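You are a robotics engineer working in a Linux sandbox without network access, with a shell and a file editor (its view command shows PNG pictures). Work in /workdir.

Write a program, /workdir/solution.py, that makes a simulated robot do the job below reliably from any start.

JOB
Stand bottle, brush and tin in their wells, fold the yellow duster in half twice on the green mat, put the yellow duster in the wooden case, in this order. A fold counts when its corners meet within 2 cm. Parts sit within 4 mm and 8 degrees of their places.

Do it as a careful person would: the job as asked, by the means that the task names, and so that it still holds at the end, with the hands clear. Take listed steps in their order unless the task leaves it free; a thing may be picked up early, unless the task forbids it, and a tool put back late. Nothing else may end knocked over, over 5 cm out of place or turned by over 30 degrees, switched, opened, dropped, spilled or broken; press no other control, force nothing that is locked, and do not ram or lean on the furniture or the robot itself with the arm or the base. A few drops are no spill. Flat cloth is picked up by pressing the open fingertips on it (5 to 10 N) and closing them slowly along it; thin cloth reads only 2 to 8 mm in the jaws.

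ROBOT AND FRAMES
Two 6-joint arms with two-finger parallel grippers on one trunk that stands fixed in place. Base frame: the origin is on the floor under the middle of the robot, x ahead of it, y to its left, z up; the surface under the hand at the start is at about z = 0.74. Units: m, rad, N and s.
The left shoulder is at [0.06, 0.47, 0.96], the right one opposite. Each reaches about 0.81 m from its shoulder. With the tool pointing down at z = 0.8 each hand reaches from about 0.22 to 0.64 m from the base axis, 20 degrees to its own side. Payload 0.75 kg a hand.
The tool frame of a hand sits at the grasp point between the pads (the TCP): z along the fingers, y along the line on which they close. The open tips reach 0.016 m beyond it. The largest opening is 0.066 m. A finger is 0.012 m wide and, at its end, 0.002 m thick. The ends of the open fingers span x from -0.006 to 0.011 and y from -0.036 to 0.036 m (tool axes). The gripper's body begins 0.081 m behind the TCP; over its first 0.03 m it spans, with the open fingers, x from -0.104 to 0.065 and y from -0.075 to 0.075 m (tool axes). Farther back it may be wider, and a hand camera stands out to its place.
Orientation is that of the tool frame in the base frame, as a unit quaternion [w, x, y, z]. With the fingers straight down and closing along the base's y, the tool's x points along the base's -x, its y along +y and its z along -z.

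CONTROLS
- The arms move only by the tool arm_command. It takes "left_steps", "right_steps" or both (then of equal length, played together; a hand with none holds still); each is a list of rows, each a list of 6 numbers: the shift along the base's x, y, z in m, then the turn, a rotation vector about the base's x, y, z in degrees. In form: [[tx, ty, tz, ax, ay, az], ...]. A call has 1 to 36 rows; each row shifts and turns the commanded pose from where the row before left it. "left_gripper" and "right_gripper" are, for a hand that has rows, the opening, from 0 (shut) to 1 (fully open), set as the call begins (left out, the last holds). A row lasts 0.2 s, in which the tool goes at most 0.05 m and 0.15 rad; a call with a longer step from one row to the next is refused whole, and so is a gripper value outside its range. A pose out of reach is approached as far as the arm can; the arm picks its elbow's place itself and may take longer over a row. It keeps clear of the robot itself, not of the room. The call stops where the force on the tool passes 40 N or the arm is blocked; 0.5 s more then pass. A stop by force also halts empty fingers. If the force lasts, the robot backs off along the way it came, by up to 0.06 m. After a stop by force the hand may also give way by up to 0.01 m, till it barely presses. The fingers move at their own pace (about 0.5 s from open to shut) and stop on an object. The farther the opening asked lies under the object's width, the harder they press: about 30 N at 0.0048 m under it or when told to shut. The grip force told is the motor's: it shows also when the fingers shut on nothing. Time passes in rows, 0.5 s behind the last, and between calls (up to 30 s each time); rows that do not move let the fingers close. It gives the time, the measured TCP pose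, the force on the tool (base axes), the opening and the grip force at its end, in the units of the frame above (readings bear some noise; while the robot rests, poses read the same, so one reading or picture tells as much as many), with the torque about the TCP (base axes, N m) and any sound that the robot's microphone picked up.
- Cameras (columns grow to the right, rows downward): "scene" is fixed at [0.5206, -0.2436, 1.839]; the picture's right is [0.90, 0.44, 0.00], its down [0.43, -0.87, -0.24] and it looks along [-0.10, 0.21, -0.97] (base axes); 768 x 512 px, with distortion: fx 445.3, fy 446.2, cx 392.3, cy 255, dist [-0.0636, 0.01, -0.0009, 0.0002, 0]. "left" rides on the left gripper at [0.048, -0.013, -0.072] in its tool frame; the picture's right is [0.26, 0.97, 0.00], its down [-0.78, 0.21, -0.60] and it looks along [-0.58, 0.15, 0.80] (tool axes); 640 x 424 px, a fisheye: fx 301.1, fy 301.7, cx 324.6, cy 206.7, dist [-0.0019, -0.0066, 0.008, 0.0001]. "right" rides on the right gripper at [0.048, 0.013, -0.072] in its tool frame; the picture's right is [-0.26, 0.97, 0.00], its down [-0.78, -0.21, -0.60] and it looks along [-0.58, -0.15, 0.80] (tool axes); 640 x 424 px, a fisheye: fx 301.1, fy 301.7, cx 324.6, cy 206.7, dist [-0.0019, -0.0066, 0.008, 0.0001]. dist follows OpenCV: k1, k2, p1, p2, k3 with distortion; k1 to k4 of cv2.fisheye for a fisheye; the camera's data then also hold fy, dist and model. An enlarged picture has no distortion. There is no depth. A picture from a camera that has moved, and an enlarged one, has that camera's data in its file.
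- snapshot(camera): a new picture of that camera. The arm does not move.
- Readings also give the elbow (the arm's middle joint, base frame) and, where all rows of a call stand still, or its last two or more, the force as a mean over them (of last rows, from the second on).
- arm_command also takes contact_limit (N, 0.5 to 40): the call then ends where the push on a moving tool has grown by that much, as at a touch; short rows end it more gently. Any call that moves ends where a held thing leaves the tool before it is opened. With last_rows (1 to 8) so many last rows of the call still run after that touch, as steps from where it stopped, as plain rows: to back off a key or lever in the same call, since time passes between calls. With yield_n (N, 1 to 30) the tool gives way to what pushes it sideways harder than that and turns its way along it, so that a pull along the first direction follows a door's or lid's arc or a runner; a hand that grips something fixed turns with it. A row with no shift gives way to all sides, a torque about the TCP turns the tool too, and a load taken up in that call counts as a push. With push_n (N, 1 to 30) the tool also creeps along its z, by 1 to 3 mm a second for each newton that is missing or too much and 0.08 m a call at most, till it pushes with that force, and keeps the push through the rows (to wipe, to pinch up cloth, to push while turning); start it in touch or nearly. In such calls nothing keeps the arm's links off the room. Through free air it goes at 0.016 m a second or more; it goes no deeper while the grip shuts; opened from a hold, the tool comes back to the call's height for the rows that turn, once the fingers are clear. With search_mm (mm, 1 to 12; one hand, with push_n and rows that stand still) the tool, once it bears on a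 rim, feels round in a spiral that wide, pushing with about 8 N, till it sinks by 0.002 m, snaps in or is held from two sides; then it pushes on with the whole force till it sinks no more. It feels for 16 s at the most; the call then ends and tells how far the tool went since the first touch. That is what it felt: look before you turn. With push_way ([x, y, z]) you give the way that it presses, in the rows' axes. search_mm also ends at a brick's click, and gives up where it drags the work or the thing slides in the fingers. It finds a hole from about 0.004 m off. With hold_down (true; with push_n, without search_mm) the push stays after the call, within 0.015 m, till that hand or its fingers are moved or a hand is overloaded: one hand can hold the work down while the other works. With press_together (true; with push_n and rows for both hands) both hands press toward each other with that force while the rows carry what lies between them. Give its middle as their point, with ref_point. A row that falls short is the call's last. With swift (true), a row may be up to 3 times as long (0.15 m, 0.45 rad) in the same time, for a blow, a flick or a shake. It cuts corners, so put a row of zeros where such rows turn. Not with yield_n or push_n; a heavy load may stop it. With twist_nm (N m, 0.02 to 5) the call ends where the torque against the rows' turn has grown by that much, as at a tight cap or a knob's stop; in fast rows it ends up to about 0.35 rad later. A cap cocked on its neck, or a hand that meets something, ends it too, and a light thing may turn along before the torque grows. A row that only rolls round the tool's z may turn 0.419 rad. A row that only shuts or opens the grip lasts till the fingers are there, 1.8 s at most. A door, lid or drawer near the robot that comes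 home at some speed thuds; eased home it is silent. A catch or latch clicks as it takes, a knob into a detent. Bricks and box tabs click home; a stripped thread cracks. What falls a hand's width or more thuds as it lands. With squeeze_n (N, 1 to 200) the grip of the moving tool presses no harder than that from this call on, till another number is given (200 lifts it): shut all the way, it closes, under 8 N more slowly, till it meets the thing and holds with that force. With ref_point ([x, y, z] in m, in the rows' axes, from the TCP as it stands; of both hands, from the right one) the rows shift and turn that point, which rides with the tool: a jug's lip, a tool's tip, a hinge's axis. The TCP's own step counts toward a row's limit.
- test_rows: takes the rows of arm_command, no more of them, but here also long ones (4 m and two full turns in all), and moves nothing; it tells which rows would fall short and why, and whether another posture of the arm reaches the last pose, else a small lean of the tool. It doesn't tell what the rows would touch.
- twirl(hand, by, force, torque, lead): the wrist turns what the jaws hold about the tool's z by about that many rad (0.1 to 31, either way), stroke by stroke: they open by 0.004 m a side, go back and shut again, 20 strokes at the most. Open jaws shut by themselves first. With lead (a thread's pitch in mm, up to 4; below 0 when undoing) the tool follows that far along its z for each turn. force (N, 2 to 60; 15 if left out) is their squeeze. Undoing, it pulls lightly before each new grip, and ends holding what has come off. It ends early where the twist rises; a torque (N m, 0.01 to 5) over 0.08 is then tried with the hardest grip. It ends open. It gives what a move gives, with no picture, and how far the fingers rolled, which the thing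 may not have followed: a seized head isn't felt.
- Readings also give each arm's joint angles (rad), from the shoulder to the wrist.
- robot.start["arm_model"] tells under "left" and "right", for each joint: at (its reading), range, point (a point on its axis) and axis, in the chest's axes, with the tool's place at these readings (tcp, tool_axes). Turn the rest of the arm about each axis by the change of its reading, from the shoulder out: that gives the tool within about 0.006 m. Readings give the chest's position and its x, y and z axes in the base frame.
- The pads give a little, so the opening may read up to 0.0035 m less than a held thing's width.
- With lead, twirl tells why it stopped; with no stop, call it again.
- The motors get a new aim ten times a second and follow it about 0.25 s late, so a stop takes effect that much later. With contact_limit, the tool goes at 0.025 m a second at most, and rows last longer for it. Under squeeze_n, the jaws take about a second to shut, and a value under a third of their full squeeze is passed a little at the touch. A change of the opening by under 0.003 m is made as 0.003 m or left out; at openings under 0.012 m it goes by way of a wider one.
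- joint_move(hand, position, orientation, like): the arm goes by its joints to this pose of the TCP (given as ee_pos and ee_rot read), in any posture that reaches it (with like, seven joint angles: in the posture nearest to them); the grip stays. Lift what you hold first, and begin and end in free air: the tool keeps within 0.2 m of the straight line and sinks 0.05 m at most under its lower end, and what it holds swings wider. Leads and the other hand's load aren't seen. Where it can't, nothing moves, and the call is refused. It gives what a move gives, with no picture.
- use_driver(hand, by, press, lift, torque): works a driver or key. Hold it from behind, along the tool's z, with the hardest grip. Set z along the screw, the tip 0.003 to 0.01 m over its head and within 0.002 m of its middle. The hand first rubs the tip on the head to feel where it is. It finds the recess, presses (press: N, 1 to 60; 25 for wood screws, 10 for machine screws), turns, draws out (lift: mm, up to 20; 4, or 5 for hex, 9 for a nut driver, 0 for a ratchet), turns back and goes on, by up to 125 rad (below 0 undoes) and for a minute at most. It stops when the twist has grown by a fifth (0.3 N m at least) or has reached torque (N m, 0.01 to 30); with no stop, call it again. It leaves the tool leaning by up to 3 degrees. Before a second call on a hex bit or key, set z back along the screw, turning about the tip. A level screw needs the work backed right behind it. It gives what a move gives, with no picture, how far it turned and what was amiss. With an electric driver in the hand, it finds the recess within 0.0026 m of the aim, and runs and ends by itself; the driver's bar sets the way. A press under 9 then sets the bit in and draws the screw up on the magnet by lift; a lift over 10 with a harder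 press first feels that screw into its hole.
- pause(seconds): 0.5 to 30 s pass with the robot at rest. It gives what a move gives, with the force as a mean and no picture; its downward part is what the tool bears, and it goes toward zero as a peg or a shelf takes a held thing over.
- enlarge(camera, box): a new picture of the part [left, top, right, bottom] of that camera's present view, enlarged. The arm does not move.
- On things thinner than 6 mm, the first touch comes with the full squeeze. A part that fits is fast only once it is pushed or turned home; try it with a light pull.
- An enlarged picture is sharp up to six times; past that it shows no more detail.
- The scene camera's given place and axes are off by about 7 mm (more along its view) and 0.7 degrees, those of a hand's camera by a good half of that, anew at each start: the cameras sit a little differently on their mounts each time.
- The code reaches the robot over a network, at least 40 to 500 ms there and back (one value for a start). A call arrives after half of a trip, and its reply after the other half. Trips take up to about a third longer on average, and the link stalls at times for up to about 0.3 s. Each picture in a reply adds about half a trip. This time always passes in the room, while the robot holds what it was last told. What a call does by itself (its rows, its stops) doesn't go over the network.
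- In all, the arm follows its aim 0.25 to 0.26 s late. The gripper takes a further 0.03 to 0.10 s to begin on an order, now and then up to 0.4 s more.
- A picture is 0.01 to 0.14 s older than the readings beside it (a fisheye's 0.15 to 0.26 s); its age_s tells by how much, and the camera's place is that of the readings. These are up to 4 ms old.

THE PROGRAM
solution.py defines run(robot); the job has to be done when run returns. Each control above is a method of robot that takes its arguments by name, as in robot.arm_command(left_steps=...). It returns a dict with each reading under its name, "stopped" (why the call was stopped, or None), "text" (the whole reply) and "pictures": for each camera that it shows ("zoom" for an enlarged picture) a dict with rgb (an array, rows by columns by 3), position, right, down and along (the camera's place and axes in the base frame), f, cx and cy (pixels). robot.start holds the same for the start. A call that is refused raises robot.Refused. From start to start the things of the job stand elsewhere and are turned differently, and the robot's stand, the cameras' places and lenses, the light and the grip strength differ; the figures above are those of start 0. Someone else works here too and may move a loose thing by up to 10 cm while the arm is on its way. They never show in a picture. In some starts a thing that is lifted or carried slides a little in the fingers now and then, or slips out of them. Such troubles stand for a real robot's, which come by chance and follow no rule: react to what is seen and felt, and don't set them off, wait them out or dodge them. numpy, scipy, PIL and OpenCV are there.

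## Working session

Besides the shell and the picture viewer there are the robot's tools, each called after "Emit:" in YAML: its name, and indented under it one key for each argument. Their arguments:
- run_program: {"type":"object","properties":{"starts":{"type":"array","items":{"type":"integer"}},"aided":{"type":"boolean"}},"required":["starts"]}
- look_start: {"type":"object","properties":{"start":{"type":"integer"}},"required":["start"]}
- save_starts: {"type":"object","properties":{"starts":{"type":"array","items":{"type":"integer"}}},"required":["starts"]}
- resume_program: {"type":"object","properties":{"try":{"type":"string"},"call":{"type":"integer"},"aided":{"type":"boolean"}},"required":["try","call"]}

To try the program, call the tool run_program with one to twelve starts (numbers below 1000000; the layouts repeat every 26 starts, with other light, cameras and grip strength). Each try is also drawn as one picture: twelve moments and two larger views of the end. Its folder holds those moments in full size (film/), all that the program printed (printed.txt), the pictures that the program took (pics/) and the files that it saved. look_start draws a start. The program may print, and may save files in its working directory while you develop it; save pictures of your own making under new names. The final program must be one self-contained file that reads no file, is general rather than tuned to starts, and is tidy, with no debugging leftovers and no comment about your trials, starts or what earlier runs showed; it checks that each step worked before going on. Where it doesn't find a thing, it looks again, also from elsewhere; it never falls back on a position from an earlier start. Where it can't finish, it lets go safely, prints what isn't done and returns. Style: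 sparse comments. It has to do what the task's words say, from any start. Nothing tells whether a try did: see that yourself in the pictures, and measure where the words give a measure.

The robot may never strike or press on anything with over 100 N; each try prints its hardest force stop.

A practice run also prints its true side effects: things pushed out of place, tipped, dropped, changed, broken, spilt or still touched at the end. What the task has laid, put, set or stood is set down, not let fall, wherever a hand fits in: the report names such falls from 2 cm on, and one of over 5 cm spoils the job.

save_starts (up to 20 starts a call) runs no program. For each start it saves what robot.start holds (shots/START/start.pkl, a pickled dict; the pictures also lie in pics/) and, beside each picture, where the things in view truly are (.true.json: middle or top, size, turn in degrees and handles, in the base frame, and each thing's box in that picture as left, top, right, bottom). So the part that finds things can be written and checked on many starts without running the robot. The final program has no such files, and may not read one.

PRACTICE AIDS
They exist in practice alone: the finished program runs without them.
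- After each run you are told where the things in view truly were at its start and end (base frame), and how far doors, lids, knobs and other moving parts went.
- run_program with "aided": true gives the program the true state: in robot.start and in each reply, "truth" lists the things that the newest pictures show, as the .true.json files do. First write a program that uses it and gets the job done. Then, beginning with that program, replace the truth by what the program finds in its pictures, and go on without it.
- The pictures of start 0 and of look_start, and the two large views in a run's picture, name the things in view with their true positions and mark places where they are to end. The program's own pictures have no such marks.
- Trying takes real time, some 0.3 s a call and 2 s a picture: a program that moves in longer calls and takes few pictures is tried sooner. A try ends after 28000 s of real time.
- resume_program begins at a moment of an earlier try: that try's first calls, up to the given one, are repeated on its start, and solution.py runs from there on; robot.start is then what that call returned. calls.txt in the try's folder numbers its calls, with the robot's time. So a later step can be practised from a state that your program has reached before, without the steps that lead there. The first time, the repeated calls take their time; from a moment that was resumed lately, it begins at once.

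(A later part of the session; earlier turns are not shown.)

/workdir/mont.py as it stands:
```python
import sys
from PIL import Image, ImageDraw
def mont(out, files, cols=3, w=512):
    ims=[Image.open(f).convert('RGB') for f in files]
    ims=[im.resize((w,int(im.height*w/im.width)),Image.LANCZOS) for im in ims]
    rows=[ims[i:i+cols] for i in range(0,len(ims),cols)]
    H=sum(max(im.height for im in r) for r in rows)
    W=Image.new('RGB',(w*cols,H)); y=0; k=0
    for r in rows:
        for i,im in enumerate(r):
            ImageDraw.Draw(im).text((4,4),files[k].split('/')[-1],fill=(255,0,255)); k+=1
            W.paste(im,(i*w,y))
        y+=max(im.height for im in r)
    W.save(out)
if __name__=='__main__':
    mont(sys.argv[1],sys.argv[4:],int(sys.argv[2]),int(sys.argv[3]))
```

```bash
cd /workdir; cat src/c_fit.py src/d_survey.py; cat e15.py; cat zm.sh lg.py
```

```text
# ---------------------------------------------------------------- fitting shapes to pictures

def tones(rgb):
    """Log red/green, log green/blue and log brightness."""
    v = np.log(np.asarray(rgb, np.float32) + 6)
    return np.stack([v[..., 0] - v[..., 1], v[..., 1] - v[..., 2], v.mean(-1)], -1)


def sample(image, pixels):
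    uv = np.asarray(pixels, np.float32)
    grid = uv.reshape(len(uv), -1, 2)
    out = cv2.remap(image, grid[..., 0], grid[..., 1], cv2.INTER_LINEAR, borderMode=cv2.BORDER_REPLICATE)
    return out.reshape(uv.shape[:-1] + image.shape[2:])


class Edges:
    """Points on a shape's edges, with their direction, a way into the shape and the tone step to expect."""

    def __init__(self):
        self.parts = []

    def add(self, points, along, inward, step, keep=True):
        rows = np.hstack([np.broadcast_to(v, points.shape) for v in (points, along, inward, step)])
        self.parts.append(rows[np.broadcast_to(keep, len(rows))])

    def table(self):
        return np.vstack(self.parts).reshape(-1, 4, 3).transpose(1, 0, 2)


class Fit:
    def __init__(self, pose, info, share, count, error):
        self.pose, self.info, self.share, self.count, self.error = pose, info, share, count, error


def seen_edges(pic, shape, pose, hidden):
    points, along, inward, step = shape(pose.inv() @ pic.pose.p).table()
    uv = pic.project(pose @ points)
    t = unit(pic.project(pose @ (points + 1e-4 * along)) - uv)
    n = t[:, ::-1] * [-1, 1]
    n *= np.sign(((pic.project(pose @ (points + 1e-4 * inward)) - uv) * n).sum(1))[:, None]
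    keep = pic.holds(uv, 4) & ((pose @ points - pic.pose.p) @ pic.pose.R[:, 2] > 0.01)
    if hidden is not None:
        keep &= sample(hidden, uv) == 0
    return points[keep], uv[keep], n[keep], step[keep]


def pixel_slopes(pic, pose, points, uv, spread):
    return np.stack([pic.project(pose.nudged(s * 1e-3) @ points) - uv for s in spread.T], -1) * 1e3


def search_shape(pic, shape, pose, spread, hidden):
    """Cross-entropy search, coarse to fine, for the pose whose edges show the expected contrast."""
    rng = np.random.default_rng(0)
    k = spread.shape[1]
    mean, cov = np.zeros(k), np.eye(k)
    for _ in range(7):
        at = pose.nudged(spread @ mean)
        points, uv, n, step = seen_edges(pic, shape, at, hidden)
        if len(points) < 12:
            break
        few = slice(None, None, len(points) // 160 + 1)
        points, uv, n, step = points[few], uv[few], n[few], step[few]
        slopes = pixel_slopes(pic, at, points, uv, spread)
        tries = rng.multivariate_normal(np.zeros(k), cov, 900)
        moves = np.einsum("ijk,mk->mij", slopes, tries)
        scale = np.clip(0.5 * np.sqrt(((moves * n).sum(-1) ** 2).mean()), 1.5, 12)
        image = tones(cv2.GaussianBlur(pic.rgb, (0, 0), scale / 2))
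        contrast = sample(image, uv + moves + scale * n) - sample(image, uv + moves - scale * n)
        score = np.clip((contrast * step).sum(-1), -0.3, 1).mean(1) - 0.002 * ((tries + mean) ** 2).sum(1)
        best = tries[np.argsort(-score)[:40]]
        mean, cov = mean + best.mean(0), 0.8 * np.cov(best.T).reshape(k, k) + 0.12 * cov
    return mean


def match_edges(image, uv, n, step, reach):
    """Offset along each normal of the nearest edge with the expected tone step; NaN where there is none."""
    s = np.arange(-reach - 2, reach + 2.25, 0.5)
    line = uv[:, None] + s[:, None] * n[:, None]
    side = n[:, None, ::-1] * [-1, 1]
    rgb = sum(sample(image, line + d * side) for d in (-1.5, -0.5, 0.5, 1.5)) / 4
    tone = (tones(rgb) * step[:, None]).sum(-1)
    contrast = tone[:, 8:] - tone[:, :-8]
    slope = norm(rgb[:, 6:-2] - rgb[:, 2:-6])
    s = s[4:-4]
    peak = (slope[:, 1:-1] >= slope[:, :-2]) & (slope[:, 1:-1] > slope[:, 2:]) & (contrast[:, 1:-1] > 0.35)
    worth = np.minimum(contrast, 1.5) * np.sqrt(slope) * np.exp(-0.7 * (s / reach) ** 2)
    i, rows = np.where(peak, worth[:, 1:-1], -1).argmax(1) + 1, np.arange(len(uv))
    a, b, c = slope[rows, i - 1], slope[rows, i], slope[rows, i + 1]
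    return np.where(peak.any(1), s[i] + 0.25 * (c - a) / np.maximum(2 * b - a - c, 1e-6), np.nan)


def fit_shape(pic, shape, pose, spread, hidden=None, search=True):
    """Fit a shape to a picture. The columns of spread are the likely shifts and turns of its pose."""
    spread = np.diag(spread) if np.ndim(spread) == 1 else spread
    spread = spread[:, norm(spread.T) > 0]
    u = search_shape(pic, shape, pose, spread, hidden) if search else np.zeros(spread.shape[1])
    image = cv2.GaussianBlur(pic.rgb.astype(np.float32), (0, 0), 0.7)
    for reach in (6, 4, 3, 2.5):
        at = pose.nudged(spread @ u)
        points, uv, n, step = seen_edges(pic, shape, at, hidden)
        offset = match_edges(image, uv, n, step, reach) if len(points) else np.zeros(0)
        found = np.isfinite(offset)
        if found.sum() < 8:
            return Fit(pose, np.zeros((6, 6)), 0.0, 0, np.inf)
        full = np.einsum("ijk,ij->ik", pixel_slopes(pic, at, points, uv, np.eye(6) * 0.01), n)[found] * 100
        slopes, offset, du = full @ spread, offset[found], np.zeros(len(u))
        for width in np.array([1, 0.6, 0.4, 0.3]) * reach:
            weight = 0.25 / (1 + ((offset - slopes @ du) / width) ** 2) ** 2
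            normal = slopes.T @ (slopes * weight[:, None]) + np.eye(len(u))
            du = np.linalg.solve(normal, slopes.T @ (weight * offset) - u)
        u = u + du
    left = np.abs(offset - slopes @ du)
    good = left < 1.5
    return Fit(pose.nudged(spread @ u), full.T @ (full * weight[:, None]), good.sum() / len(points),
               int(good.sum()), np.sqrt(np.mean(np.minimum(left, 1.5) ** 2)))


def sway(pic, pose, shift, turn):
    """The spread of a shape's seeming pose that comes from an uncertain camera."""
    spread = np.diag([shift] * 3 + [turn] * 3)
    spread[:3, 3:] = turn * np.cross(np.eye(3), pose.p - pic.pose.p).T
    return spread


# ---------------------------------------------------------------- shapes of the case and the parts

CASE_HALF, CASE_HIGH, WALL, FLOOR = np.array([0.13, 0.105]), 0.028, 0.006, 0.005
INSERT_X, INSERT_TOP = 0.0672, 0.019
WELL_X = 0.097
WELL_Y = {"bottle": 0.0735, "brush": 0.0019, "tin": -0.0716}
PLAY = 0.0013
BOTTLE_R, TIN_R = 0.016, 0.02
BRUSH_HALF = np.array([0.04, 0.015])

WOOD_ON_MAT = np.array([3.0, 0, 0])
FOAM_ON_WOOD = np.array([-3.0, -2.5, -0.4])
LIGHTER = np.array([0, 0, 4.0])


def ring(radius, z, n=40):
    a = np.arange(n) * 2 * np.pi / n
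    out = np.c_[np.cos(a), np.sin(a), 0 * a]
    return out * radius + UP * z, np.cross(UP, out), out


def rectangle(half, z, gap=0.004, trim=0.003):
    rows = []
    for k in range(4):
        out, along = flat(k * np.pi / 2), flat((k + 1) * np.pi / 2)
        length = half[1 - k % 2] - trim
        for s in np.linspace(-length, length, int(2 * length / gap) + 1):
            rows.append([out * half[k % 2] + along * s + UP * z, along, out])
    return np.array(rows).transpose(1, 0, 2)


def grazing(eye, points, along, out, radius):
    """The outline of a rounded edge whose axis runs through the points."""
    n = unit(np.cross(along, points - eye))
    n *= np.sign((n * out).sum(1))[:, None]
    return points + radius * n, n


RIM = rectangle(CASE_HALF - WALL / 2, CASE_HIGH - WALL / 2, 0.006, 0.008)
FOOT = rectangle(CASE_HALF - WALL / 2, WALL / 2, 0.006, 0.008)
INSERT_HALF = np.array([(CASE_HALF[0] - WALL - INSERT_X) / 2, CASE_HALF[1] - WALL])
INSERT = rectangle(INSERT_HALF, INSERT_TOP, 0.003)
WELL_RIMS = {"bottle": ring(BOTTLE_R + PLAY, INSERT_TOP), "tin": ring(TIN_R + PLAY, INSERT_TOP, 48),
             "brush": rectangle(BRUSH_HALF[::-1] + PLAY, INSERT_TOP, 0.003)}


def facing(eye, points, out):
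    return (unit(eye - points) * out).sum(1)


def case_shape(eye, filled=()):
    edges = Edges()
    points, along, out = RIM
    outline, n = grazing(eye, points, along, out, WALL / 2)
    edges.add(outline, along, -n, WOOD_ON_MAT, facing(eye, outline, out) < -0.02)
    points, along, out = FOOT
    edges.add(grazing(eye, points, along, -UP, WALL / 2)[0], along, UP, WOOD_ON_MAT, facing(eye, points, out) > 0.1)

    def at_level(points, z):
        return points + (eye - points) * ((z - points[:, 2]) / (eye[2] - points[:, 2]))[:, None]

    def over_rim(points):
        return (np.abs(at_level(points, CASE_HIGH - 0.001)[:, :2]) < CASE_HALF - WALL + 1e-4).all(1)

    points, along, out = INSERT
    points = points + [INSERT_X + INSERT_HALF[0], 0, 0]
    front = (out[:, 0] < -0.5) & (facing(eye, points, out) > 0)
    edges.add(points, along, -out, FOAM_ON_WOOD, ~front & over_rim(points))
    edges.add(points, along, -out, LIGHTER, front & (facing(eye, points, out) > 0.2) & over_rim(points))
    points = points - UP * (INSERT_TOP - FLOOR)
    edges.add(points, along, UP, FOAM_ON_WOOD, front & over_rim(points))

    for name, (points, along, out) in WELL_RIMS.items():
        if name in filled:
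            continue
        middle = np.array([WELL_X, WELL_Y[name], 0])

        def within(p):
            if name == "brush":
                return (np.abs(p - middle)[:, :2] < BRUSH_HALF[::-1] + PLAY).all(1)
            return norm((p - middle)[:, :2]) < norm(points[0, :2])

        top = points + middle
        low = top - UP * (INSERT_TOP - FLOOR)
        on_floor = within(at_level(top, FLOOR))
        edges.add(top, along, out, FOAM_ON_WOOD, on_floor & over_rim(top))
        edges.add(top, along, out, LIGHTER, ~on_floor & (np.abs(facing(eye, top, out)) > 0.2) & over_rim(top))
        edges.add(low, along, out, FOAM_ON_WOOD, within(at_level(low, INSERT_TOP)) & over_rim(low))
    return edges


# ---------------------------------------------------------------- finding the case, and surveying the robot on it

def corners_of(middle, half):
    signs = np.array([[a, b, c] for a in (-1, 1) for b in (-1, 1) for c in (-1, 1)])
    return np.asarray(middle, float) + signs * half


class TopView:
    """A picture redrawn on a level plane; rows run along x, columns along y."""

    def __init__(self, pic, low, high, z, cell):
        self.low, self.z, self.cell = np.array(low[:2], float), z, cell
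        x, y = np.meshgrid(np.arange(low[0], high[0], cell), np.arange(low[1], high[1], cell), indexing="ij")
        self.points = np.stack([x, y, 0 * x + z], -1)
        self.pixels = pic.project(self.points)
        self.seen = pic.holds(self.pixels) & ((self.points - pic.pose.p) @ pic.pose.R[:, 2] > 0)
        self.rgb = sample(pic.rgb, self.pixels)

    def point(self, column, row):
        return np.r_[self.low + self.cell * np.array([row, column]), self.z]


def case_guesses(pic):
    view = TopView(pic, [0.1, -0.5], [0.9, 0.6], TABLE + INSERT_TOP, 0.004)
    red, warm, _ = tones(cv2.GaussianBlur(view.rgb, (0, 0), 0.7)).transpose(2, 0, 1)
    green = np.clip((0.1 - red) / 0.12, 0, 1)
    wood = np.clip((red + warm - 0.42) / 0.2, 0, 1) * np.clip((red - 0.15) / 0.1, 0, 1)
    foam = (1 - green) * np.clip((0.62 - red - warm) / 0.15, 0, 1)
    x, y = np.mgrid[-46:47, -46:47] * view.cell
    found = []
    for yaw in np.radians(np.arange(0, 360, 10)):
        u, v = x * np.cos(yaw) + y * np.sin(yaw), y * np.cos(yaw) - x * np.sin(yaw)
        out = np.maximum(np.abs(u) - CASE_HALF[0], np.abs(v) - CASE_HALF[1])
        holes = (np.abs(u - WELL_X) < 0.019) & (np.abs(v) < 0.092)
        zones = [(green, (out > 0.005) & (out < 0.02)), (wood, (out < -0.008) & (u < INSERT_X - 0.006)),
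                 (foam, (out < -WALL) & (u > INSERT_X) & ~holes)]
        score = sum(cv2.filter2D(m * view.seen, -1, (z / z.sum()).astype(np.float32), borderType=0) for m, z in zones)
        _, best, _, at = cv2.minMaxLoc(score)
        found.append((best, Pose(at_height(view.point(*at), TABLE), rot_z(yaw))))
    return [pose for _, pose in sorted(found, key=lambda f: -f[0])[:4]]


def level_spread(shift, turn):
    return np.array([shift, shift, 0, 0, 0, turn])


def finger_shape(eye):
    edges = Edges()
    lines = [([5.9, 28.1, 3], [-11.5, 32.9, -45], 22, [1, 0, 0]), ([14, 30.7, 3], [19.7, 42.7, -25], 22, [-1, 0, 0]),
             ([5.9, 28.1, 3], [14, 28.1, 3], 8, [0, 0, -1])]
    for mirror in ([1e-3, 1e-3, 1e-3], [1e-3, -1e-3, 1e-3]):
        for a, b, n, inward in lines:
            points = np.linspace(a, b, n + 2)[1:-1] * mirror
            edges.add(points, unit(points[1] - points[0]), inward, -0.6 * LIGHTER)
    return edges


def finger_mask(pic, width, grow=0.002):
    """Where the fingers hide the view of their hand's camera."""
    mask = np.zeros(pic.rgb.shape[:2], np.uint8)
    blade = np.array([[-1.5, 0, 16], [8.5, 0, 16], [8.5, 2, 16], [-17, 0, -58], [-17, 25, -58], [19, 0, -40],
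                      [19, 22, -40]]) / 1e3
    root = corners_of([0.009, 0.015, -0.053], [0.026, 0.012, 0.008])
    for mirror in ([1, 1, 1], [1, -1, 1]):
        for part in (blade, root):
            points = (part + [0, width / 2, 0]) * mirror
            points = (points[:, None] + corners_of([0, 0, 0], grow)).reshape(-1, 3)
            hull = cv2.convexHull(np.clip(pic.project(pic.tool @ points), -3e3, 3e3).astype(np.int32))
            cv2.fillConvexPoly(mask, hull, 255)
    return mask


class Survey:
    """Joint offsets, camera mounts and the case's place, adjusted together to all sights of the case."""

    SPREAD = np.r_[([0.015, 0.008, 0.008, 0.04, 0.02, 0.03] + [0.003] * 3 + [0.005] * 3) * 2,
                   [0.005] * 3, [0.008] * 3, 0.05, 0.05, 0.2]

    def __init__(self, rig, case):
        self.rig, self.first, self.case = rig, case, case
        self.sights, self.u = [], np.zeros(len(self.SPREAD))

    def add(self, pic, fit, arm=None, fingers=False):
        axes = np.kron(np.eye(2), pic.pose.R)
        doubt = np.linalg.inv(axes.T @ fit.info @ axes + np.eye(6)) + np.diag([0.0005] * 3 + [0.001] * 3) ** 2
        weights = np.linalg.cholesky(np.linalg.inv(doubt)).T
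        self.sights.append((arm, arm and pic.q, fingers, pic.pose.inv() @ fit.pose, weights))

    def unpack(self, u):
        x = u * self.SPREAD
        return ({arm: x[12 * i:12 * i + 12] for i, arm in enumerate(self.rig.arms)},
                self.rig.overview.told.nudged(x[24:30]), self.first.nudged(np.r_[x[30:32], 0, 0, 0, x[32]]))

    def misfit(self, u):
        errors, overview, case = self.unpack(u)
        out = [u]
        for arm, q, fingers, seen, weights in self.sights:
            camera = arm.mount.nudged(errors[arm][6:]) if arm else overview
            if arm and not fingers:
                camera = forward(arm.side, q + errors[arm][:6]) @ camera
            out.append(weights @ seen.gap(camera.inv() @ (Pose() if fingers else case)))
        return np.concatenate(out)

    def solve(self):
        self.u = least_squares(self.misfit, self.u, loss="soft_l1", f_scale=2.5, max_nfev=12).x
        errors, self.rig.overview.pose, self.case = self.unpack(self.u)
        for arm, x in errors.items():
            arm.q = arm.q + x[:6] - arm.offsets
            arm.offsets, arm.mount_error = x[:6], x[6:]

    def views(self, arm, count=5):
        """Reachable poses, as unlike as can be, from which the hand sees the case."""
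        rng = np.random.default_rng(0)
        options = []
        for _ in range(700):
            axes = tool_axes(rng.uniform(-1.7, 1.7), rng.uniform(-0.15, 0.5)) @ rot_z(rng.uniform(-0.3, 0.3))
            sight = axes @ arm.mount.R @ unit(np.array([0, -0.33, 1]))
            eye = self.case @ [0.02, 0, 0] + rng.uniform(-0.04, 0.04, 3) * [1, 1, 0]
            eye = eye + sight * rng.uniform(0.21, 0.3) / min(sight[2], -0.1)
            pose = Pose(eye - axes @ arm.mount.p, axes)
            q = inverse(arm.side, pose)
            if slack(q) > 0.1 and pose.p[2] > TABLE + 0.14 and pose.p[0] > 0.27 and sight[2] < -0.55:
                options.append(q)
        options, chosen = np.array(options), []
        while len(options) and len(chosen) < count:
            others = np.array(chosen or [options.mean(0)])
            chosen.append(options[norm(options[:, None] - others).min(1).argmax()])
        return [forward(arm.side, q) for q in sorted(chosen, key=lambda q: q[5])]

    def run(self):
        pic = self.rig.look(self.case @ corners_of([0, 0, 0.015], [0.15, 0.12, 0.015]))
        fit = fit_shape(pic, case_shape, self.case, sway(pic, self.case, 0.005, 0.008))
        if fit.share > 0.4:
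            self.add(pic, fit)
        for arm in self.rig.arms[::-1]:
            for pose in self.views(arm):
                self.rig.travel({arm: pose}, rest=1)
                pic = arm.look()
                fit = fit_shape(pic, case_shape, self.case, sway(pic, self.case, 0.008, 0.045), finger_mask(pic, arm.width))
                if fit.share > 0.55 and fit.count > 150:
                    self.add(pic, fit, arm)
                fit = fit_shape(pic, finger_shape, pic.tool, sway(pic, pic.tool, 0.003, 0.004))
                if fit.share > 0.8:
                    self.add(pic, fit, arm, fingers=True)
            self.solve()
            self.rig.park(arm)


def find_case(rig):
    pic = rig.look()
    fits = [fit_shape(pic, case_shape, pose, level_spread(0.008, 0.08)) for pose in case_guesses(pic)]
    best = max(fits, key=lambda fit: fit.share)
    return best.pose if best.share > 0.4 else None
def run(robot):
    rig,case=surveyed(robot); L,R=rig.arms; q=np.pi/4
    V=[2,8,10,3,13,22,28,34,36,29,39,48].index(START); anti=V%2; d=[.015,.021][V//2%2]; high=[.008,.03][V//4%2]; print('variant anti',anti,d,high)
    home=np.array([.46,.33,TABLE]); slide(rig,case,home); aside(rig)
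    (S1,S0,F0,F1),T=fold1(rig); s=unit(S1-S0+F1-F0); v=np.cross(s,UP); dy=heading(v)+q
    KL=[(0,-.1,.47),(.7,-.14,.3),(1.4,-.18,.5)] if anti else [(0,-.25,.42),(0,-.05,.6),(0,0,.68)]
    KR=[(-1.57,0,-.47),(-1.38,.2,-.7),(-1.2,-.47,-.5)]
    h=Hold(L,S0,q,q,[0,0],d+.003); take(rig,[h],heading(v),.15); pl=h.corner+unit(s+v)*h.depth
    both(rig,{L:[lean_pose(L,pl+UP*.008,KL[0],dy)]},.008)
    g=unit(s-v); pr=F0+g*.017; P=tip_pose(pr,dy-2*q,-.42); rig.travel({R:P+UP*.05-g*.04},grips={R:.058}); R.follow([P+UP*.04],rest=1)
    k=hand_sight(R).corner(F0,-g,.045); print('F0 moved',None if k is None else k-F0); pr=(F0 if k is None else k)+g*.017
    P=tip_pose(pr,dy-2*q,-.42); near(rig,{R:P},{}); press(rig,[R],5); shut(rig,[R],5)
    both(rig,{R:[lean_pose(R,pr+UP*.012,KR[0],dy)]},.008); print('w',L.width,R.width)
    out=unit(s-v); el=T([0,3])-out*.006; er=F1-unit(s+v)*.008
    def at(t,a,b): return a+(b-a)*(1-np.cos(t*np.pi))/2+UP*(.012+(high-.002)*t+.1*np.sin(t*np.pi))
    ts=np.linspace(0,1,9)[1:]; [a.rebase() for a in rig.arms]
    both(rig,{L:[lean_pose(L,at(t,pl,el),keyed(KL,t),dy) for t in ts],R:[lean_pose(R,at(t,pr,er),keyed(KR,t),dy) for t in ts]},.015)
    truth(rig,L,'held'); errs(rig,'e',heading(s),[(1,3),(2,3)])
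    rig.play({a:[a.q]*4 for a in rig.arms},grips={L:.05,R:.04})
    both(rig,{L:[L.aim+out*.02+UP*.005,L.aim+out*.04+UP*.05],R:[R.aim+s*.015+UP*.005,R.aim+s*.02-Y*.02+UP*.05]},.01); aside(rig)
    zs(rig,S1-out*.09,[.11,.11,0],'FOLD2'); errs(rig,'e2',heading(s),[(0,3),(1,3),(2,3)])
    c=T([0,3]); hh=heading(-out); w=lambda p: reach_pose(L,p,hh+2*q,0)
    rig.travel({L:w(c-out*.075+UP*.06)},grips={L:.012}); L.follow([w(c-out*.075+UP*.012)],.015); L.follow([w(c-out*.06+UP*.009),w(c+out*.02+UP*.007),w(c+out*.03+UP*.05)],.008); aside(rig,L)
    zs(rig,S1-out*.09,[.11,.11,0],'WIPED'); errs(rig,'e3',heading(s),[(0,3),(1,3),(2,3)])
# zm.sh RUN "idx list (from the end, 1=last)" cols width starts...
r=$1; ix=$2; c=$3; w=$4; shift 4; f=""
for i in $ix; do for s in "$@"; do f="$f $(ls runs/${r}_start$s/pics/*zoom.png | tail -$i | head -1)"; done; done
python3 mont.py v/a.png $c $w $f
import sys,re
run=sys.argv[1]; full=set(sys.argv[2].split(',')) if len(sys.argv)>2 else set()
import glob,os
for d in sorted(glob.glob(f'runs/{run}_start*'),key=lambda d:os.path.getmtime(d+'/log.txt')):
    out=[]
    for l in open(d+'/log.txt'):
        l=l.strip()
        if ' top ' in l and l.split()[0] not in full: l=re.sub(r' w \[.*\]\] top 0\.',' z',l).replace(' open','')
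        if l.startswith(('hang','w [')): continue
        out.append(l[:150] if not l.startswith('STOP') else l[:75])
    print(d.split('start')[1],'|'.join(out))
```

View /workdir/start0/pics/000_scene.png

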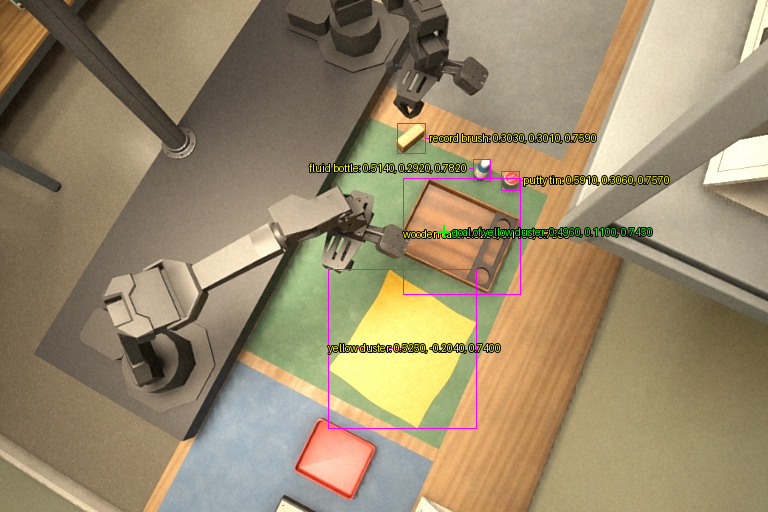

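```bash
cd /workdir; for i in 2 3 4 5 6 7 8 9 10 11; do echo "== e$i"; cut -c1-210 e$i.py | head -24; done | head -c 21000
```

```text
== e2
def run(robot):
    rig=Rig(robot); rig.park()
    sv=Survey(rig,find_case(rig)); sv.run()
    np.set_printoptions(precision=1,suppress=True,linewidth=200)
    for a in rig.arms: print(a.offsets*1e3,a.mount_error*1e3)
    print('case',sv.case.p*1e3,np.degrees(sv.case.yaw),'scene',rig.overview.told.gap(rig.overview.pose)*1e3,'chi',np.sqrt(np.mean(sv.misfit(sv.u)**2)))
    out=[]
    for a in rig.arms:
        P=Pose([.4,a.sign*.2,.95],tool_axes(-a.sign*.5,.1)); rig.travel({a:P})
        for w in (.066,.05,.035,.02,0):
            a.grip(w,rows=3); p=a.look(); out.append((a.side,a.width,p.rgb,p.focal,p.middle,p.dist,a.camera.p,a.camera.R))
        a.grip(.066)
        rig.park(a)
    pickle.dump(out,open('sweep.pkl','wb'))
    a=rig.left; rng=np.random.default_rng(0)
    P=Pose([.6,.2,.87],tool_axes(-.4,.3)); rig.travel({a:P})
    for i in range(8):
        P=P+rng.uniform(-1,1,3)*.005; e=[]
        for k in range(4):
            a.follow([P],step=0.01); e.append((a.pose.p-P.p)*1e3)
        print(*e)
== e3
def run(robot):
    np.set_printoptions(precision=3,suppress=True,linewidth=200)
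    rig=Rig(robot); rig.park(); L,R=rig.arms
    sv=Survey(rig,find_case(rig)); sv.run()
    A,B,C,D=k=quad(outline(zs(rig,[.5,-.15,TABLE],[.3,.35,0],'start'))); print(k)
    ins=.018
    pa=A+unit(unit(B-A)+unit(D-A))*ins; pb=B+unit(unit(A-B)+unit(C-B))*ins
    PL=reach_pose(L,pa,heading(pa-A)); PR=reach_pose(R,pb,heading(pb-B))
    rig.travel({L:PL+UP*.08,R:PR+UP*.08})
    pinch(rig,L,PL,verbose=True); pinch(rig,R,PR)
    zs(rig,(A+B)/2,[.1,.2,.02],'pinched')
    both(rig,{L:[PL+UP*.04],R:[PR+UP*.04]},.01); dump('lift',L,PL+UP*.04); dump('lift',R,PR+UP*.04)
    L.look(); R.look()
    w=norm(pa-pb)/2; n=norm(D-A)-ins*.7
    c=max(-.145,sv.case.p[1]-.32); xf=.385
    def at(x,z): return {L:reach_pose(L,np.array([x,c+w,TABLE+z]),-.8),R:reach_pose(R,np.array([x,c-w,TABLE+z]),.8)}
    def go(pts,step=.03):
        P=[at(*p) for p in pts]; L.rebase(); R.rebase(); both(rig,{a:[p[a] for p in P] for a in (L,R)},step)
    go([(.42,n+.02)]); zs(rig,[.4,c,.85],[.2,.25,.1],'hang')
    go([(xf+.03,n),(xf-n/2-.005,n/2-.01)],.02); pic=zs(rig,[.35,c,.78],[.15,.22,.04],'draped')
    go([(xf-n/2+.02,n/2-.015),(xf-.06,.07),(xf-.012,.02)],.015); zs(rig,[.35,c,.78],[.15,.22,.04],'over'); L.look(); R.look()
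    go([(xf-.012,.008)],.01)
    rig.play({L:[L.q]*3,R:[R.q]*3},grips={L:.03,R:.03}); go([(xf-.012,.08)],.015); rig.park()
    A,B,C,D=k=quad(outline(zs(rig,[.33,c,TABLE],[.12,.2,0],'fold1'))); print(k)
== e4
import os
def run(robot):
    np.set_printoptions(precision=3,suppress=True,linewidth=200)
    rig=Rig(robot); rig.park(); L,R=rig.arms
    sv=Survey(rig,find_case(rig)); sv.run()
    A,B,C,D=k=quad(outline(zs(rig,[.5,-.15,TABLE],[.3,.35,0],'start')))
    V=START//26%6
    # opening, inset from the front edge, inset from the side edge, heading of the left, heading at the end, lost length along the edge, across
    op,ix,iy,h0,h1,ly,lx=[(.03,.014,.014,-45,-135,.026,.026),(.03,.014,.014,-45,-45,.026,.026),(.03,.019,.01,-90,-90,.01,.034),(.04,.024,.01,-90,-90,.01,.044),(.03,.009,.019,0,0,.034,.009),(.03,.017,.017,-135,-
    print('variant',V,op,ix,iy,h0,h1)
    u=unit(D-A+C-B); v=unit(A-B); yaw=heading(u); W=norm(A-B); N=norm(D-A)
    pa=A+u*ix-v*iy; pb=B+u*ix+v*iy
    PL=reach_pose(L,pa,yaw+np.radians(h0)); PR=reach_pose(R,pb,yaw-np.radians(h0))
    rig.travel({L:PL+UP*.08,R:PR+UP*.08})
    pinch(rig,L,PL,op); L.look()
    PL=PL+UP*.02-v*(2*(ly-iy)+.008); L.follow([PL],.01,free=False); dump('lift',L,PL)
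    pinch(rig,R,PR,op); R.look()
    R.follow([PR+UP*.02],.01,free=False); dump('lift',R,PR+UP*.02)
    w=W/2-ly-.003; n=N-lx
    c=.03-W/2; xf=.45
    def at(x,z,t=0):
        h=np.radians(h0+(h1-h0)*t)
        return {L:reach_pose(L,np.array([x,c+w,TABLE+z]),h),R:reach_pose(R,np.array([x,c-w,TABLE+z]),-h)}
    def go(pts,step=.03):
== e5
def run(robot):
    rig=Rig(robot); rig.park(); L,R=rig.arms
    sv=Survey(rig,find_case(rig)); sv.run()
    A,B,C,D=k=quad(outline(zs(rig,[.5,-.15,TABLE],[.3,.35,0],'start'))); gauge=(k-rig.true).mean(0)*[1,1,0]; print('gauge',gauge)
    save_state(rig,sv.case,gauge=gauge)
    V=START//26%3; op=[.04,.04,.05][V]; press=[0,1,1][V]; print('variant',V)
    ix=op/2+.006; iy=.012
    u=unit(D-A+C-B); v=unit(A-B); yaw=heading(u); W=norm(A-B); N=norm(D-A)
    PL=reach_pose(L,A+u*ix-v*iy,yaw-np.pi/2); PR=reach_pose(R,B+u*ix+v*iy,yaw+np.pi/2,.2)
    rig.travel({L:PL+UP*.08,R:PR+UP*.08})
    pinch(rig,L,PL,op); L.look()
    PL=PL+UP*.02-v*.008; L.follow([PL],.01,free=False); dump('lift',L,PL)
    pinch(rig,R,PR,op); R.look()
    R.follow([PR+UP*.02],.01,free=False); dump('lift',R,PR+UP*.02)
    w=W/2-iy-.002; n=N-ix-op/2
    c=.03-W/2; xn=.30
    def at(x,z): return {L:reach_pose(L,np.array([x,c+w,TABLE+z]),-np.pi/2,.2),R:reach_pose(R,np.array([x,c-w,TABLE+z]),np.pi/2,.2)}
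    def go(pts,step=.03):
        P=[at(*p) for p in pts]; L.rebase(); R.rebase(); both(rig,{a:[p[a] for p in P] for a in (L,R)},step)
    go([(.42,n*.7),(.40,n+.03),(xn-.035,n+.02)]); rig.robot.pause(seconds=1); zs(rig,[.3,c,.85],[.2,.25,.1],'hang')
    go([(xn-.02,n),(xn+n/2+.005,n/2-.005),(xn+n*.65,n*.37)],.02); pic=zs(rig,[.4,c,.78],[.15,.22,.04],'draped'); L.look(); R.look()
    C,D=rig.true[2:]+gauge; c=(C+D)[1]/2; xn=(C+D)[0]/2
    go([(xn+n*.55,n*.45),(xn+.08,.06),(xn+ix,.025)],.015); zs(rig,[.36,c,.78],[.15,.22,.04],'over'); L.look(); R.look()
    go([(xn+ix,.006)],.01); dump('down',L); dump('down',R)
== e6
def run(robot):
    rig,case,d=restore(robot,'/workdir/runs/012_start39/state.pkl'); L,R=rig.arms; g=d['gauge']
    zs(rig,[.34,-.12,TABLE],[.1,.18,0],'begin')
    trials=[(.04,6,30,(.33,-.225),0),(.066,6,30,(.33,-.16),0),(.04,12,30,(.33,-.09),0),(.04,3,30,(.33,-.03),0),
            (.04,6,5,(.33,-.2),90),(.066,12,30,(.33,-.12),90),(.05,6,30,(.285,-.06),90),(.05,6,30,(.385,-.16),90)]
    for op,f,sq,p,h in trials:
        P=tip_pose(np.array([*p,TABLE]),np.radians(h),0)
        rig.travel({R:P+UP*.05},grips={R:op}); R.follow([P+UP*.012]); R.settle(P+UP*.012,.0015,2); R.follow([P+UP*.004],.004)
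        kw=dict(push_n=f,push_way=[0,0,-1])
        rig.play({R:[R.q]*6},**kw); dump('push',R,P)
        rig.play({R:[R.q]*8},grips={R:0},squeeze_n=sq,**kw); w=R.width
        if sq<30: rig.play({R:[R.q]*3},grips={R:0},squeeze_n=30)
        R.follow([P+UP*.035],.01,free=False); print('TRIAL',op,f,sq,p,h,'w',w,R.width,rig.state['stopped']); R.look()
        R.follow([P+UP*.004],.01); rig.play({R:[R.q]*4},**kw); rig.play({R:[R.q]*5},grips={R:op},**kw); R.follow([P+UP*.06],.02,free=False)
    rig.park(R); zs(rig,[.34,-.12,TABLE],[.1,.18,0],'end')
== e7
def run(robot):
    rig=Rig(robot); rig.park(); L,R=rig.arms
    sv=Survey(rig,find_case(rig)); sv.run()
    A,B,C,D=k=quad(outline(zs(rig,[.5,-.15,TABLE],[.3,.35,0],'start'))); gauge=(k-rig.true).mean(0)*[1,1,0]; print('gauge',gauge)
    save_state(rig,sv.case,gauge=gauge)
    V=START//26%6; op=[.04,.04,.04,.035,.035,.04][V]; st=[0,0,0,0,0,.014][V]; print('variant',V)
    iy=.016
    u=unit(D-A+C-B); v=unit(A-B); yaw=heading(u); W=norm(A-B); N=norm(D-A)
    PL=reach_pose(L,(A+D)/2-u*st/2-v*iy,yaw-np.pi/2); PR=reach_pose(R,(B+C)/2-u*st/2+v*iy,yaw+np.pi/2,.2)
    rig.travel({L:PL+UP*.08,R:PR+UP*.08})
    pinch(rig,L,PL,op)
    PL=PL+UP*.015-v*.008; L.follow([PL],.01,free=False)
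    pinch(rig,R,PR,op)
    R.follow([PR+UP*.015],.01,free=False)
    w=W/2-iy-.002; n=N/2-op/2
    c=.03-W/2; xn=.31
    def at(x,z): return {L:reach_pose(L,np.array([x,c+w,TABLE+z]),-np.pi/2,.2),R:reach_pose(R,np.array([x,c-w,TABLE+z]),np.pi/2,.2)}
    def go(pts,step=.03):
        P=[at(*p) for p in pts]; L.rebase(); R.rebase(); both(rig,{a:[p[a] for p in P] for a in (L,R)},step)
    go([(.47,n+.02),(xn-.035,n+.02)]); rig.robot.pause(seconds=1); truth(rig,L,'hang')
    go([(xn-.02,n),(xn+n-.02,.03),(xn+n,.012)],.02); truth(rig,L,'laid')
    P=at(xn+n+.02,.012); rig.play({a:a.line([P[a]],.007) for a in (L,R)},grips={L:.03,R:.03}); go([(xn+n+.02,.08)],.015); rig.park()
    zs(rig,[.37,c,TABLE],[.1,.18,0],'fold1')
    for arm,i,j,s in ((R,1,2,1),(L,0,3,-1)):
== e8
def run(robot):
    rig=Rig(robot); L,R=rig.arms; rig.park(grips={L:0,R:0})
    d=np.radians
    for k,(hl,tl,hr,tr,op) in enumerate([(-90,30,90,30,0),(-90,45,90,45,0),(-90,50,45,0,.05),(-90,50,0,0,.05),(-45,35,45,35,0),(-70,35,110,35,0),(-60,30,120,30,0),(-90,50,135,0,.05),(-90,50,-45,0,.05),(-110,45,
        s=.26
        PL=tip_pose(np.array([.36,s/2,.8]),d(hl),d(tl)); PR=tip_pose(np.array([.36,-s/2,.78 if op else .8]),d(hr),d(tr))
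        rig.travel({L:PL+[0,.05,.05],R:PR+[0,-.05,.05]},grips={R:op}); both(rig,{L:[PL],R:[PR]})
        x=robot.test_rows(left_steps=[[0,-.0035,0,0,0,0]]*34,right_steps=[[0,.0035,0,0,0,0]]*34)
        print(hl,tl,hr,tr,round(slack(L.q),2),round(slack(R.q),2),x['text'][:330].replace('\n',' '))
        if k==0:
            print(list(x)); robot.enlarge(camera='scene',box=rig.overview.box(cube([.36,0,.88],[.15,.25,.08]))); L.look(); R.look()
        both(rig,{L:[PL+[0,.05,.05]],R:[PR+[0,-.05,.05]]})
== e9
def run(robot):
    rig,case=surveyed(robot); L,R=rig.arms
    V=[2,8,10,3,13,22,28,34,36,29,39,48].index(START); print('variant',V)
    A,B,C,D=Sight(zs(rig,[.5,-.15,TABLE],[.3,.35,0],'start')).quad(); print('gauge',(np.array([A,B,C,D])-rig.true).round(3).tolist())
    # pre-drag
    u=unit(D-A+C-B); M=(A+B)/2; way=np.array([.29,M[1]-.01,TABLE])-M
    P=reach_pose(R,M+u*.025,heading(u)); rig.travel({R:P+UP*.06},grips={R:.066})
    if V%2:
        pinch(rig,{R:P},{R:.04}); R.follow([P+UP*.01],.01,free=False); R.follow([P+way+UP*.01],.02); R.grip(.04,3)
    else:
        near(rig,{R:P},{R:.066}); press(rig,[R]); s=R.follow([P+way],.015,free=False,push_n=6,push_way=[0,0,-1]); dump('dragged',R,P+way)
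    R.follow([P+way+UP*.08],.02,free=False); aside(rig,R)
    S=Sight(zs(rig,[.42,-.15,TABLE],[.2,.22,0],'dragged')); A,B,C,D=S.quad()
    # fold 1
    st=[.004,.007,.001][V%3]; mode=V//4; iy=.022; op=.04
    u=unit(D-A+C-B); v=unit(A-B+D-C); yaw=heading(u)
    EL=S.edge((A+D)/2-u*st,v); ER=S.edge((B+C)/2-u*st,-v)
    PL=reach_pose(L,EL-v*iy,yaw-np.pi/2); PR=reach_pose(R,ER+v*iy,yaw+np.pi/2,.2)
    rig.travel({L:PL+UP*.08,R:PR+UP*.08},grips={L:op,R:op},rest=1)
    print('edges by hand',hand_sight(L).edge(EL,v)-EL,hand_sight(R).edge(ER,-v)-ER)
    if mode==0: pinch(rig,{L:PL,R:PR},{L:op,R:op})
    if mode==1:
        near(rig,{L:PL,R:PR},{L:op,R:op}); press(rig,[R],hold_down=True); press(rig,[L]); shut(rig,[L]); dump('shut',L,PL); shut(rig,[R]); dump('shut',R,PR)
    if mode==2:
== e10
def run(robot):
    rig,case=surveyed(robot); L,R=rig.arms
    V=[2,8,10,3,13,22,28,34,36,29,39,48].index(START); print('variant',V); rng=np.random.default_rng(START)
    c=np.array([.42,min(case.p[1]-.105-.025-.145,-.075),TABLE])
    for i in range(3):
        S=Sight(zs(rig,[.47,-.13,TABLE],[.27,.27,0],'look')); A,B,C,D=k=S.quad(); yaw=heading(D-A+C-B); print('off',k.mean(0)-c,np.degrees(yaw))
        if norm(k.mean(0)-c)<.025 and abs(yaw)<.15 or i==2: break
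        drag(rig,R,k,c,0,[2,4,6][V%3])
    for trial in range(4):
        op=rng.choice([.048,.056,.065]); f=rng.choice([3,6,10]); sq=rng.choice([30,6]); iy=rng.choice([.009,.014])
        if trial==3: f=6
        if trial:
            A,B,C,D=rig.true+gauge
        else: gauge=(k-rig.true).mean(0)*[1,1,0]
        u=unit(D-A+C-B)*[1,1,0]; v=np.cross(UP,u); yaw=heading(u)
        EL=at_height((A+D)/2,TABLE); ER=at_height((B+C)/2,TABLE)
        PL=reach_pose(L,EL-v*iy,yaw-np.pi/2); PR=reach_pose(R,ER+v*iy,yaw+np.pi/2,.1)
        rig.travel({L:PL+UP*.06,R:PR+UP*.06},grips={L:op,R:op},rest=1)
        EL=hand_sight(L).edge(EL,v); ER=hand_sight(R).edge(ER,-v)
        PL=reach_pose(L,EL-v*iy,yaw-np.pi/2); PR=reach_pose(R,ER+v*iy,yaw+np.pi/2,.1); G={L:PL,R:PR}
        near(rig,G,{}); press(rig,G,float(f)); truth(rig,L,'pressed'); k0=rig.true; p0={a:a.pose for a in G}
        rig.play({a:[a.q]*(8 if sq>8 else 16) for a in G},grips={a:0 for a in G},push_n=float(f),push_way=[0,0,-1],squeeze_n=float(sq)); truth(rig,L,'shut'); k1=rig.true
        mv=(k1-k0)@u*1e3; out=[]
        for a,i,j in ((L,0,3),(R,1,2)):
== e11
def run(robot):
    rig,case=surveyed(robot); L,R=rig.arms
    V=[2,8,10,3,13,22,28,34,36,29,39,48].index(START); depth=[.012,.016,.021][V%3]; f=[3,6][V//6]; print('variant',V,depth,f)
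    A,B,C,D=k=Sight(zs(rig,[.5,-.15,TABLE],[.3,.35,0],'start')).quad(); gauge=(k-rig.true).mean(0)*[1,1,0]
    yaw=heading(D-A+C-B); H=Hem(rig,[.2,.2]); mid=H.take([A,B],yaw,depth,f)
    y1=np.radians(40); o=np.array([.41,-.155,TABLE])
    H.fold(mid,yaw,o,y1,.253,lambda k:(k[3],k[2]),gauge,V)
    S=Sight(zs(rig,o+flat(y1)*.06,[.17,.17,0],'FOLD1')); c=S.outline
    y2=y1-np.pi/2; P,Q=[c[(c@flat(y2+np.radians(a))).argmax()] for a in (135,-135)]
    H=Hem(rig,[.68,.4]); mid=H.take([P,Q],y2,depth,f); H.tilts={L:.65,R:.6}
    o=np.array([.32,-.06,TABLE]); W=2*H.half+2*depth*.707
    def pairs(k):
        b=(k[1]+k[2])/2; return b+Y*W,b
    H.fold(mid,y2,o,0,.289,pairs,gauge,V)
    S=Sight(zs(rig,o+X*.07,[.12,.12,0],'FOLD2')); A,B,C,D=S.quad(); yaw=heading(np.cross(A-B,UP))
    H=Hem(rig,[.65,.6]); mid=H.take([A,B],yaw,depth+.003,f); n=.135; o=np.array([.33,-.04,TABLE])
    H.go([(mid+X*.04+UP*.08,yaw),(mid+X*.08+UP*(n+.04),yaw),(o+X*(n+.02)+UP*(n+.04),0)]); rig.robot.pause(seconds=1); truth(rig,L,'hang')
    H.go([(o+X*(n+.01)+UP*n,0),(o+X*.02+UP*.03,0),(o+UP*.008,0)],.015); truth(rig,L,'down'); H.release(o,0,V)
    zs(rig,o+X*.07,[.12,.12,0],'CASE')
```

```bash
cd /workdir; cat t25.py | cut -c1-260; cat base.py | head -30; python3 lg.py 024 | cut -c1-420 | head -8
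```

```text
exec(open('t23.py').read().split('def case')[0])
def case(tag,h0,r0):
    va=-np.pi/4; v=flat(va); s=flat(va+np.pi/2); S0=np.array([.285,-.065,TABLE]); i=.018
    a=S0+s*.025+v*i; b=S0+s*.264+v*i; w=v*(.126-2*i)
    def poses(x):
        L=[np.r_[h0,-flat(h0)[:2]*x[1]],np.r_[h0,x[3:5]],np.r_[h0,x[5:7]]]
        R=[np.r_[r0,-flat(r0)[:2]*x[0]],np.r_[r0,x[7:9]],np.r_[r0,x[9:11]]]
        P=[a,(a+b)/2+UP*.11,b+UP*.012]; out=[]
        for k,t in ((0,0),(0,.5),(1,0),(1,.5),(1,1)):
            mix=lambda Z:Z[k]*(1-t)+Z[k+1]*t
            out.append((lp(mix(P),*mix(L)),lp(mix(P)+w,*mix(R))))
        return out,L,R
    def f(x):
        o,L,R=poses(x); sc=[score(p,q) for p,q in o]
        return np.mean(sc)+max(sc)+.004*sum((z[1:]**2).sum() for z in L+R)
    r=cem(f,[-.3,.4,0,-.2,.3,-.2,.3,0,-.4,-.3,-.4],[.25]*11,20,60)
    o,L,R=poses(r[1]); print(tag,round(r[0],3),'L',np.round(L,2).tolist(),'R',np.round(R,2).tolist(),'\n',np.round([parts(p,q) for p,q in o],3).T[:3].tolist())
case('',-.785,float(sys.argv[1]))
for _f in sorted(__import__('glob').glob('src/[a-y]_*.py'))+['dev.py']: exec(open('/workdir/'+_f).read())
np.set_printoptions(linewidth=200,suppress=True,precision=4)
def draw(pic,shape,pose,hidden=None,im=None,k=1):
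    if im is None: im=cv2.resize(pic.rgb,None,fx=k,fy=k,interpolation=cv2.INTER_CUBIC)
    pts,uv,n,step=seen_edges(pic,shape,pose,hidden)
    if len(uv)==0: return im
    off=match_edges(cv2.GaussianBlur(pic.rgb.astype(np.float32),(0,0),.7),uv,n,step,2.5)
    for p,o in zip(uv,off): cv2.circle(im,tuple(np.round(((p+.5)*k-.5)*8).astype(int)),9,(0,255,255) if abs(o)<1 else (255,0,255),-1,cv2.LINE_AA,3)
    return im
def sheet(ims,cols,w,out='v/a.png'):
    ims=[cv2.resize(i,(w,int(i.shape[0]*w/i.shape[1])),interpolation=cv2.INTER_AREA) for i in ims]; rows=[]
    for i in range(0,len(ims),cols):
        r=ims[i:i+cols]; h=max(x.shape[0] for x in r); R=np.zeros((h,w*cols,3),np.uint8)
        for j,x in enumerate(r): R[:x.shape[0],j*w:(j+1)*w]=x
        rows.append(R)
    cv2.imwrite(out,np.vstack(rows)[...,::-1])
22 variant anti 1 0.05|FOLD1 z761 0.53 AD 26 BC 23 max 287|e1 [[-19, -17, 7], [16, -14, 9]]|w 0.0016 0.0022|FLIP z774 0.3 AD 21 BC 42 max 96|e2 [[-6, 19, 6], [-19, 90, 24], [-56, 72, 31]]|w 0.0022|FOLD2 z783 0.24 AD 36 BC 23 max 36|e3 [[-15, 32, 5], [3, 18, 14], [-15, 15, 28]]|w 0.0033|z [50. 64. 71.  1.]|CASE z787 0.23 AD 175 BC 15 max 183
8 variant anti 1 0.05|FOLD1 z759 0.53 AD 14 BC 15 max 290|e1 [[-10, -5, 7], [12, 4, 8]]|w 0.0019 0.0019|FLIP z785 0.29 AD 12 BC 72 max 104|e2 [[0, 11, 5], [-24, 69, 33], [-90, 51, 9]]|unseen left|w 0.0022|FOLD2 z782 0.31 AD 11 BC 71 max 87|e3 [[2, 11, 0], [-15, 84, 16], [-48, 22, 20]]|w 0.0026|z [ 4. 25. 21.  1.]|CASE z779 0.42 AD 73 BC 103 max 285
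2 variant anti 0 0.05|FOLD1 z758 0.54 AD 6 BC 15 max 283|e1 [[1, -5, 3], [15, -4, 0]]|w 0.0025 0.0015|FLIP z773 0.27 AD 6 BC 28 max 101|e2 [[0, 6, 1], [-72, 50, 27], [-90, 45, 5]]|unseen left|w 0.0021|FOLD2 z766 0.31 AD 5 BC 44 max 58|e3 [[3, 4, 1], [17, 54, 11], [33, 14, 1]]|w 0.0027|z [ 2. 40. 28.  1.]|CASE z785 0.31 AD 36 BC 19 max 248
34 variant anti 1 0.08|unseen right|FOLD1 z759 0.54 AD 17 BC 16 max 276|e1 [[13, 8, 8], [16, -1, 2]]|w 0.0023 0.002|FLIP z774 0.26 AD 15 BC 23 max 143|e2 [[5, -13, 6], [-102, 53, 9], [-124, 49, 4]]|unseen left|w 0.002|FOLD2 z776 0.2 AD 20 BC 15 max 25|e3 [[10, -18, 0], [16, 2, 15], [5, 3, 4]]|w 0.0023|z [ 4. 11. 11.  1.]|CASE z797 0.26 AD 123 BC 36 max 243
10 variant anti 0 0.08|FOLD1 z758 0.53 AD 7 BC 13 max 279|e1 [[-6, -2, 1], [12, -5, 3]]|w 0.0035 0.0019|FLIP z785 0.28 AD 9 BC 20 max 90|e2 [[0, 9, 2], [-78, 14, 19], [-90, 10, 3]]|unseen left|w 0.0042|FOLD2 z784 0.23 AD 24 BC 56 max 64|e3 [[23, 7, -1], [43, 23, 42], [3, -14, 29]]|w 0.0026|z [ 3. 25. 55.  1.]|CASE z785 0.37 AD 45 BC 183 max 287
28 variant anti 0 0.08|retry right 0.0474 [1.5, 1.5, 0.2]|FOLD1 z76 0.54 AD 26 BC 18 max 293|e1 [[-20, -15, 5], [14, -3, 10]]|w 0.0022 0.0018|FLIP z783 0.28 AD 18 BC 26 max 145|e2 [[-5, 16, 5], [-108, 66, 18], [-131, 62, 6]]|unseen left|retry left 0.0 [-6.7, 9.8, 8.9]|w 0.0016|FOLD2 z782 0.27 AD 13 BC 73 max 94|e3 [[-3, 12, 2], [-75, 53, 19], [-8, 26, 15]]|w 0.0034|z [26.  8. 60.  1.]|CASE z788 0.29 AD 228 BC 77 max 
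3 variant anti 1 0.08|FOLD1 z756 0.54 AD 11 BC 12 max 283|e1 [[4, 9, 6], [10, 4, 6]]|w 0.002 0.0017|FLIP z778 0.29 AD 9 BC 52 max 125|e2 [[7, -3, 5], [-72, 25, 33], [-117, 13, 10]]|unseen left|w 0.0026|FOLD2 z775 0.26 AD 7 BC 58 max 58|e3 [[7, 0, 0], [41, 10, 29], [-17, 7, 31]]|w 0.0023|z [ 8. 43. 32.  1.]|CASE z797 0.26 AD 32 BC 59 max 215
13 variant anti 0 0.05|FOLD1 z757 0.53 AD 18 BC 10 max 284|e1 [[14, 10, 4], [3, 9, 2]]|w 0.0025 0.0013|FLIP z778 0.28 AD 13 BC 12 max 92|e2 [[7, -10, 4], [-29, 64, 7], [-39, 70, 11]]|w 0.0021|FOLD2 z776 0.26 AD 15 BC 19 max 32|e3 [[6, -13, 0], [-4, 1, 8], [6, 13, 19]]|w 0.0021|z [ 2. 45. 56.  1.]|CASE z784 0.35 AD 31 BC 13 max 224
```

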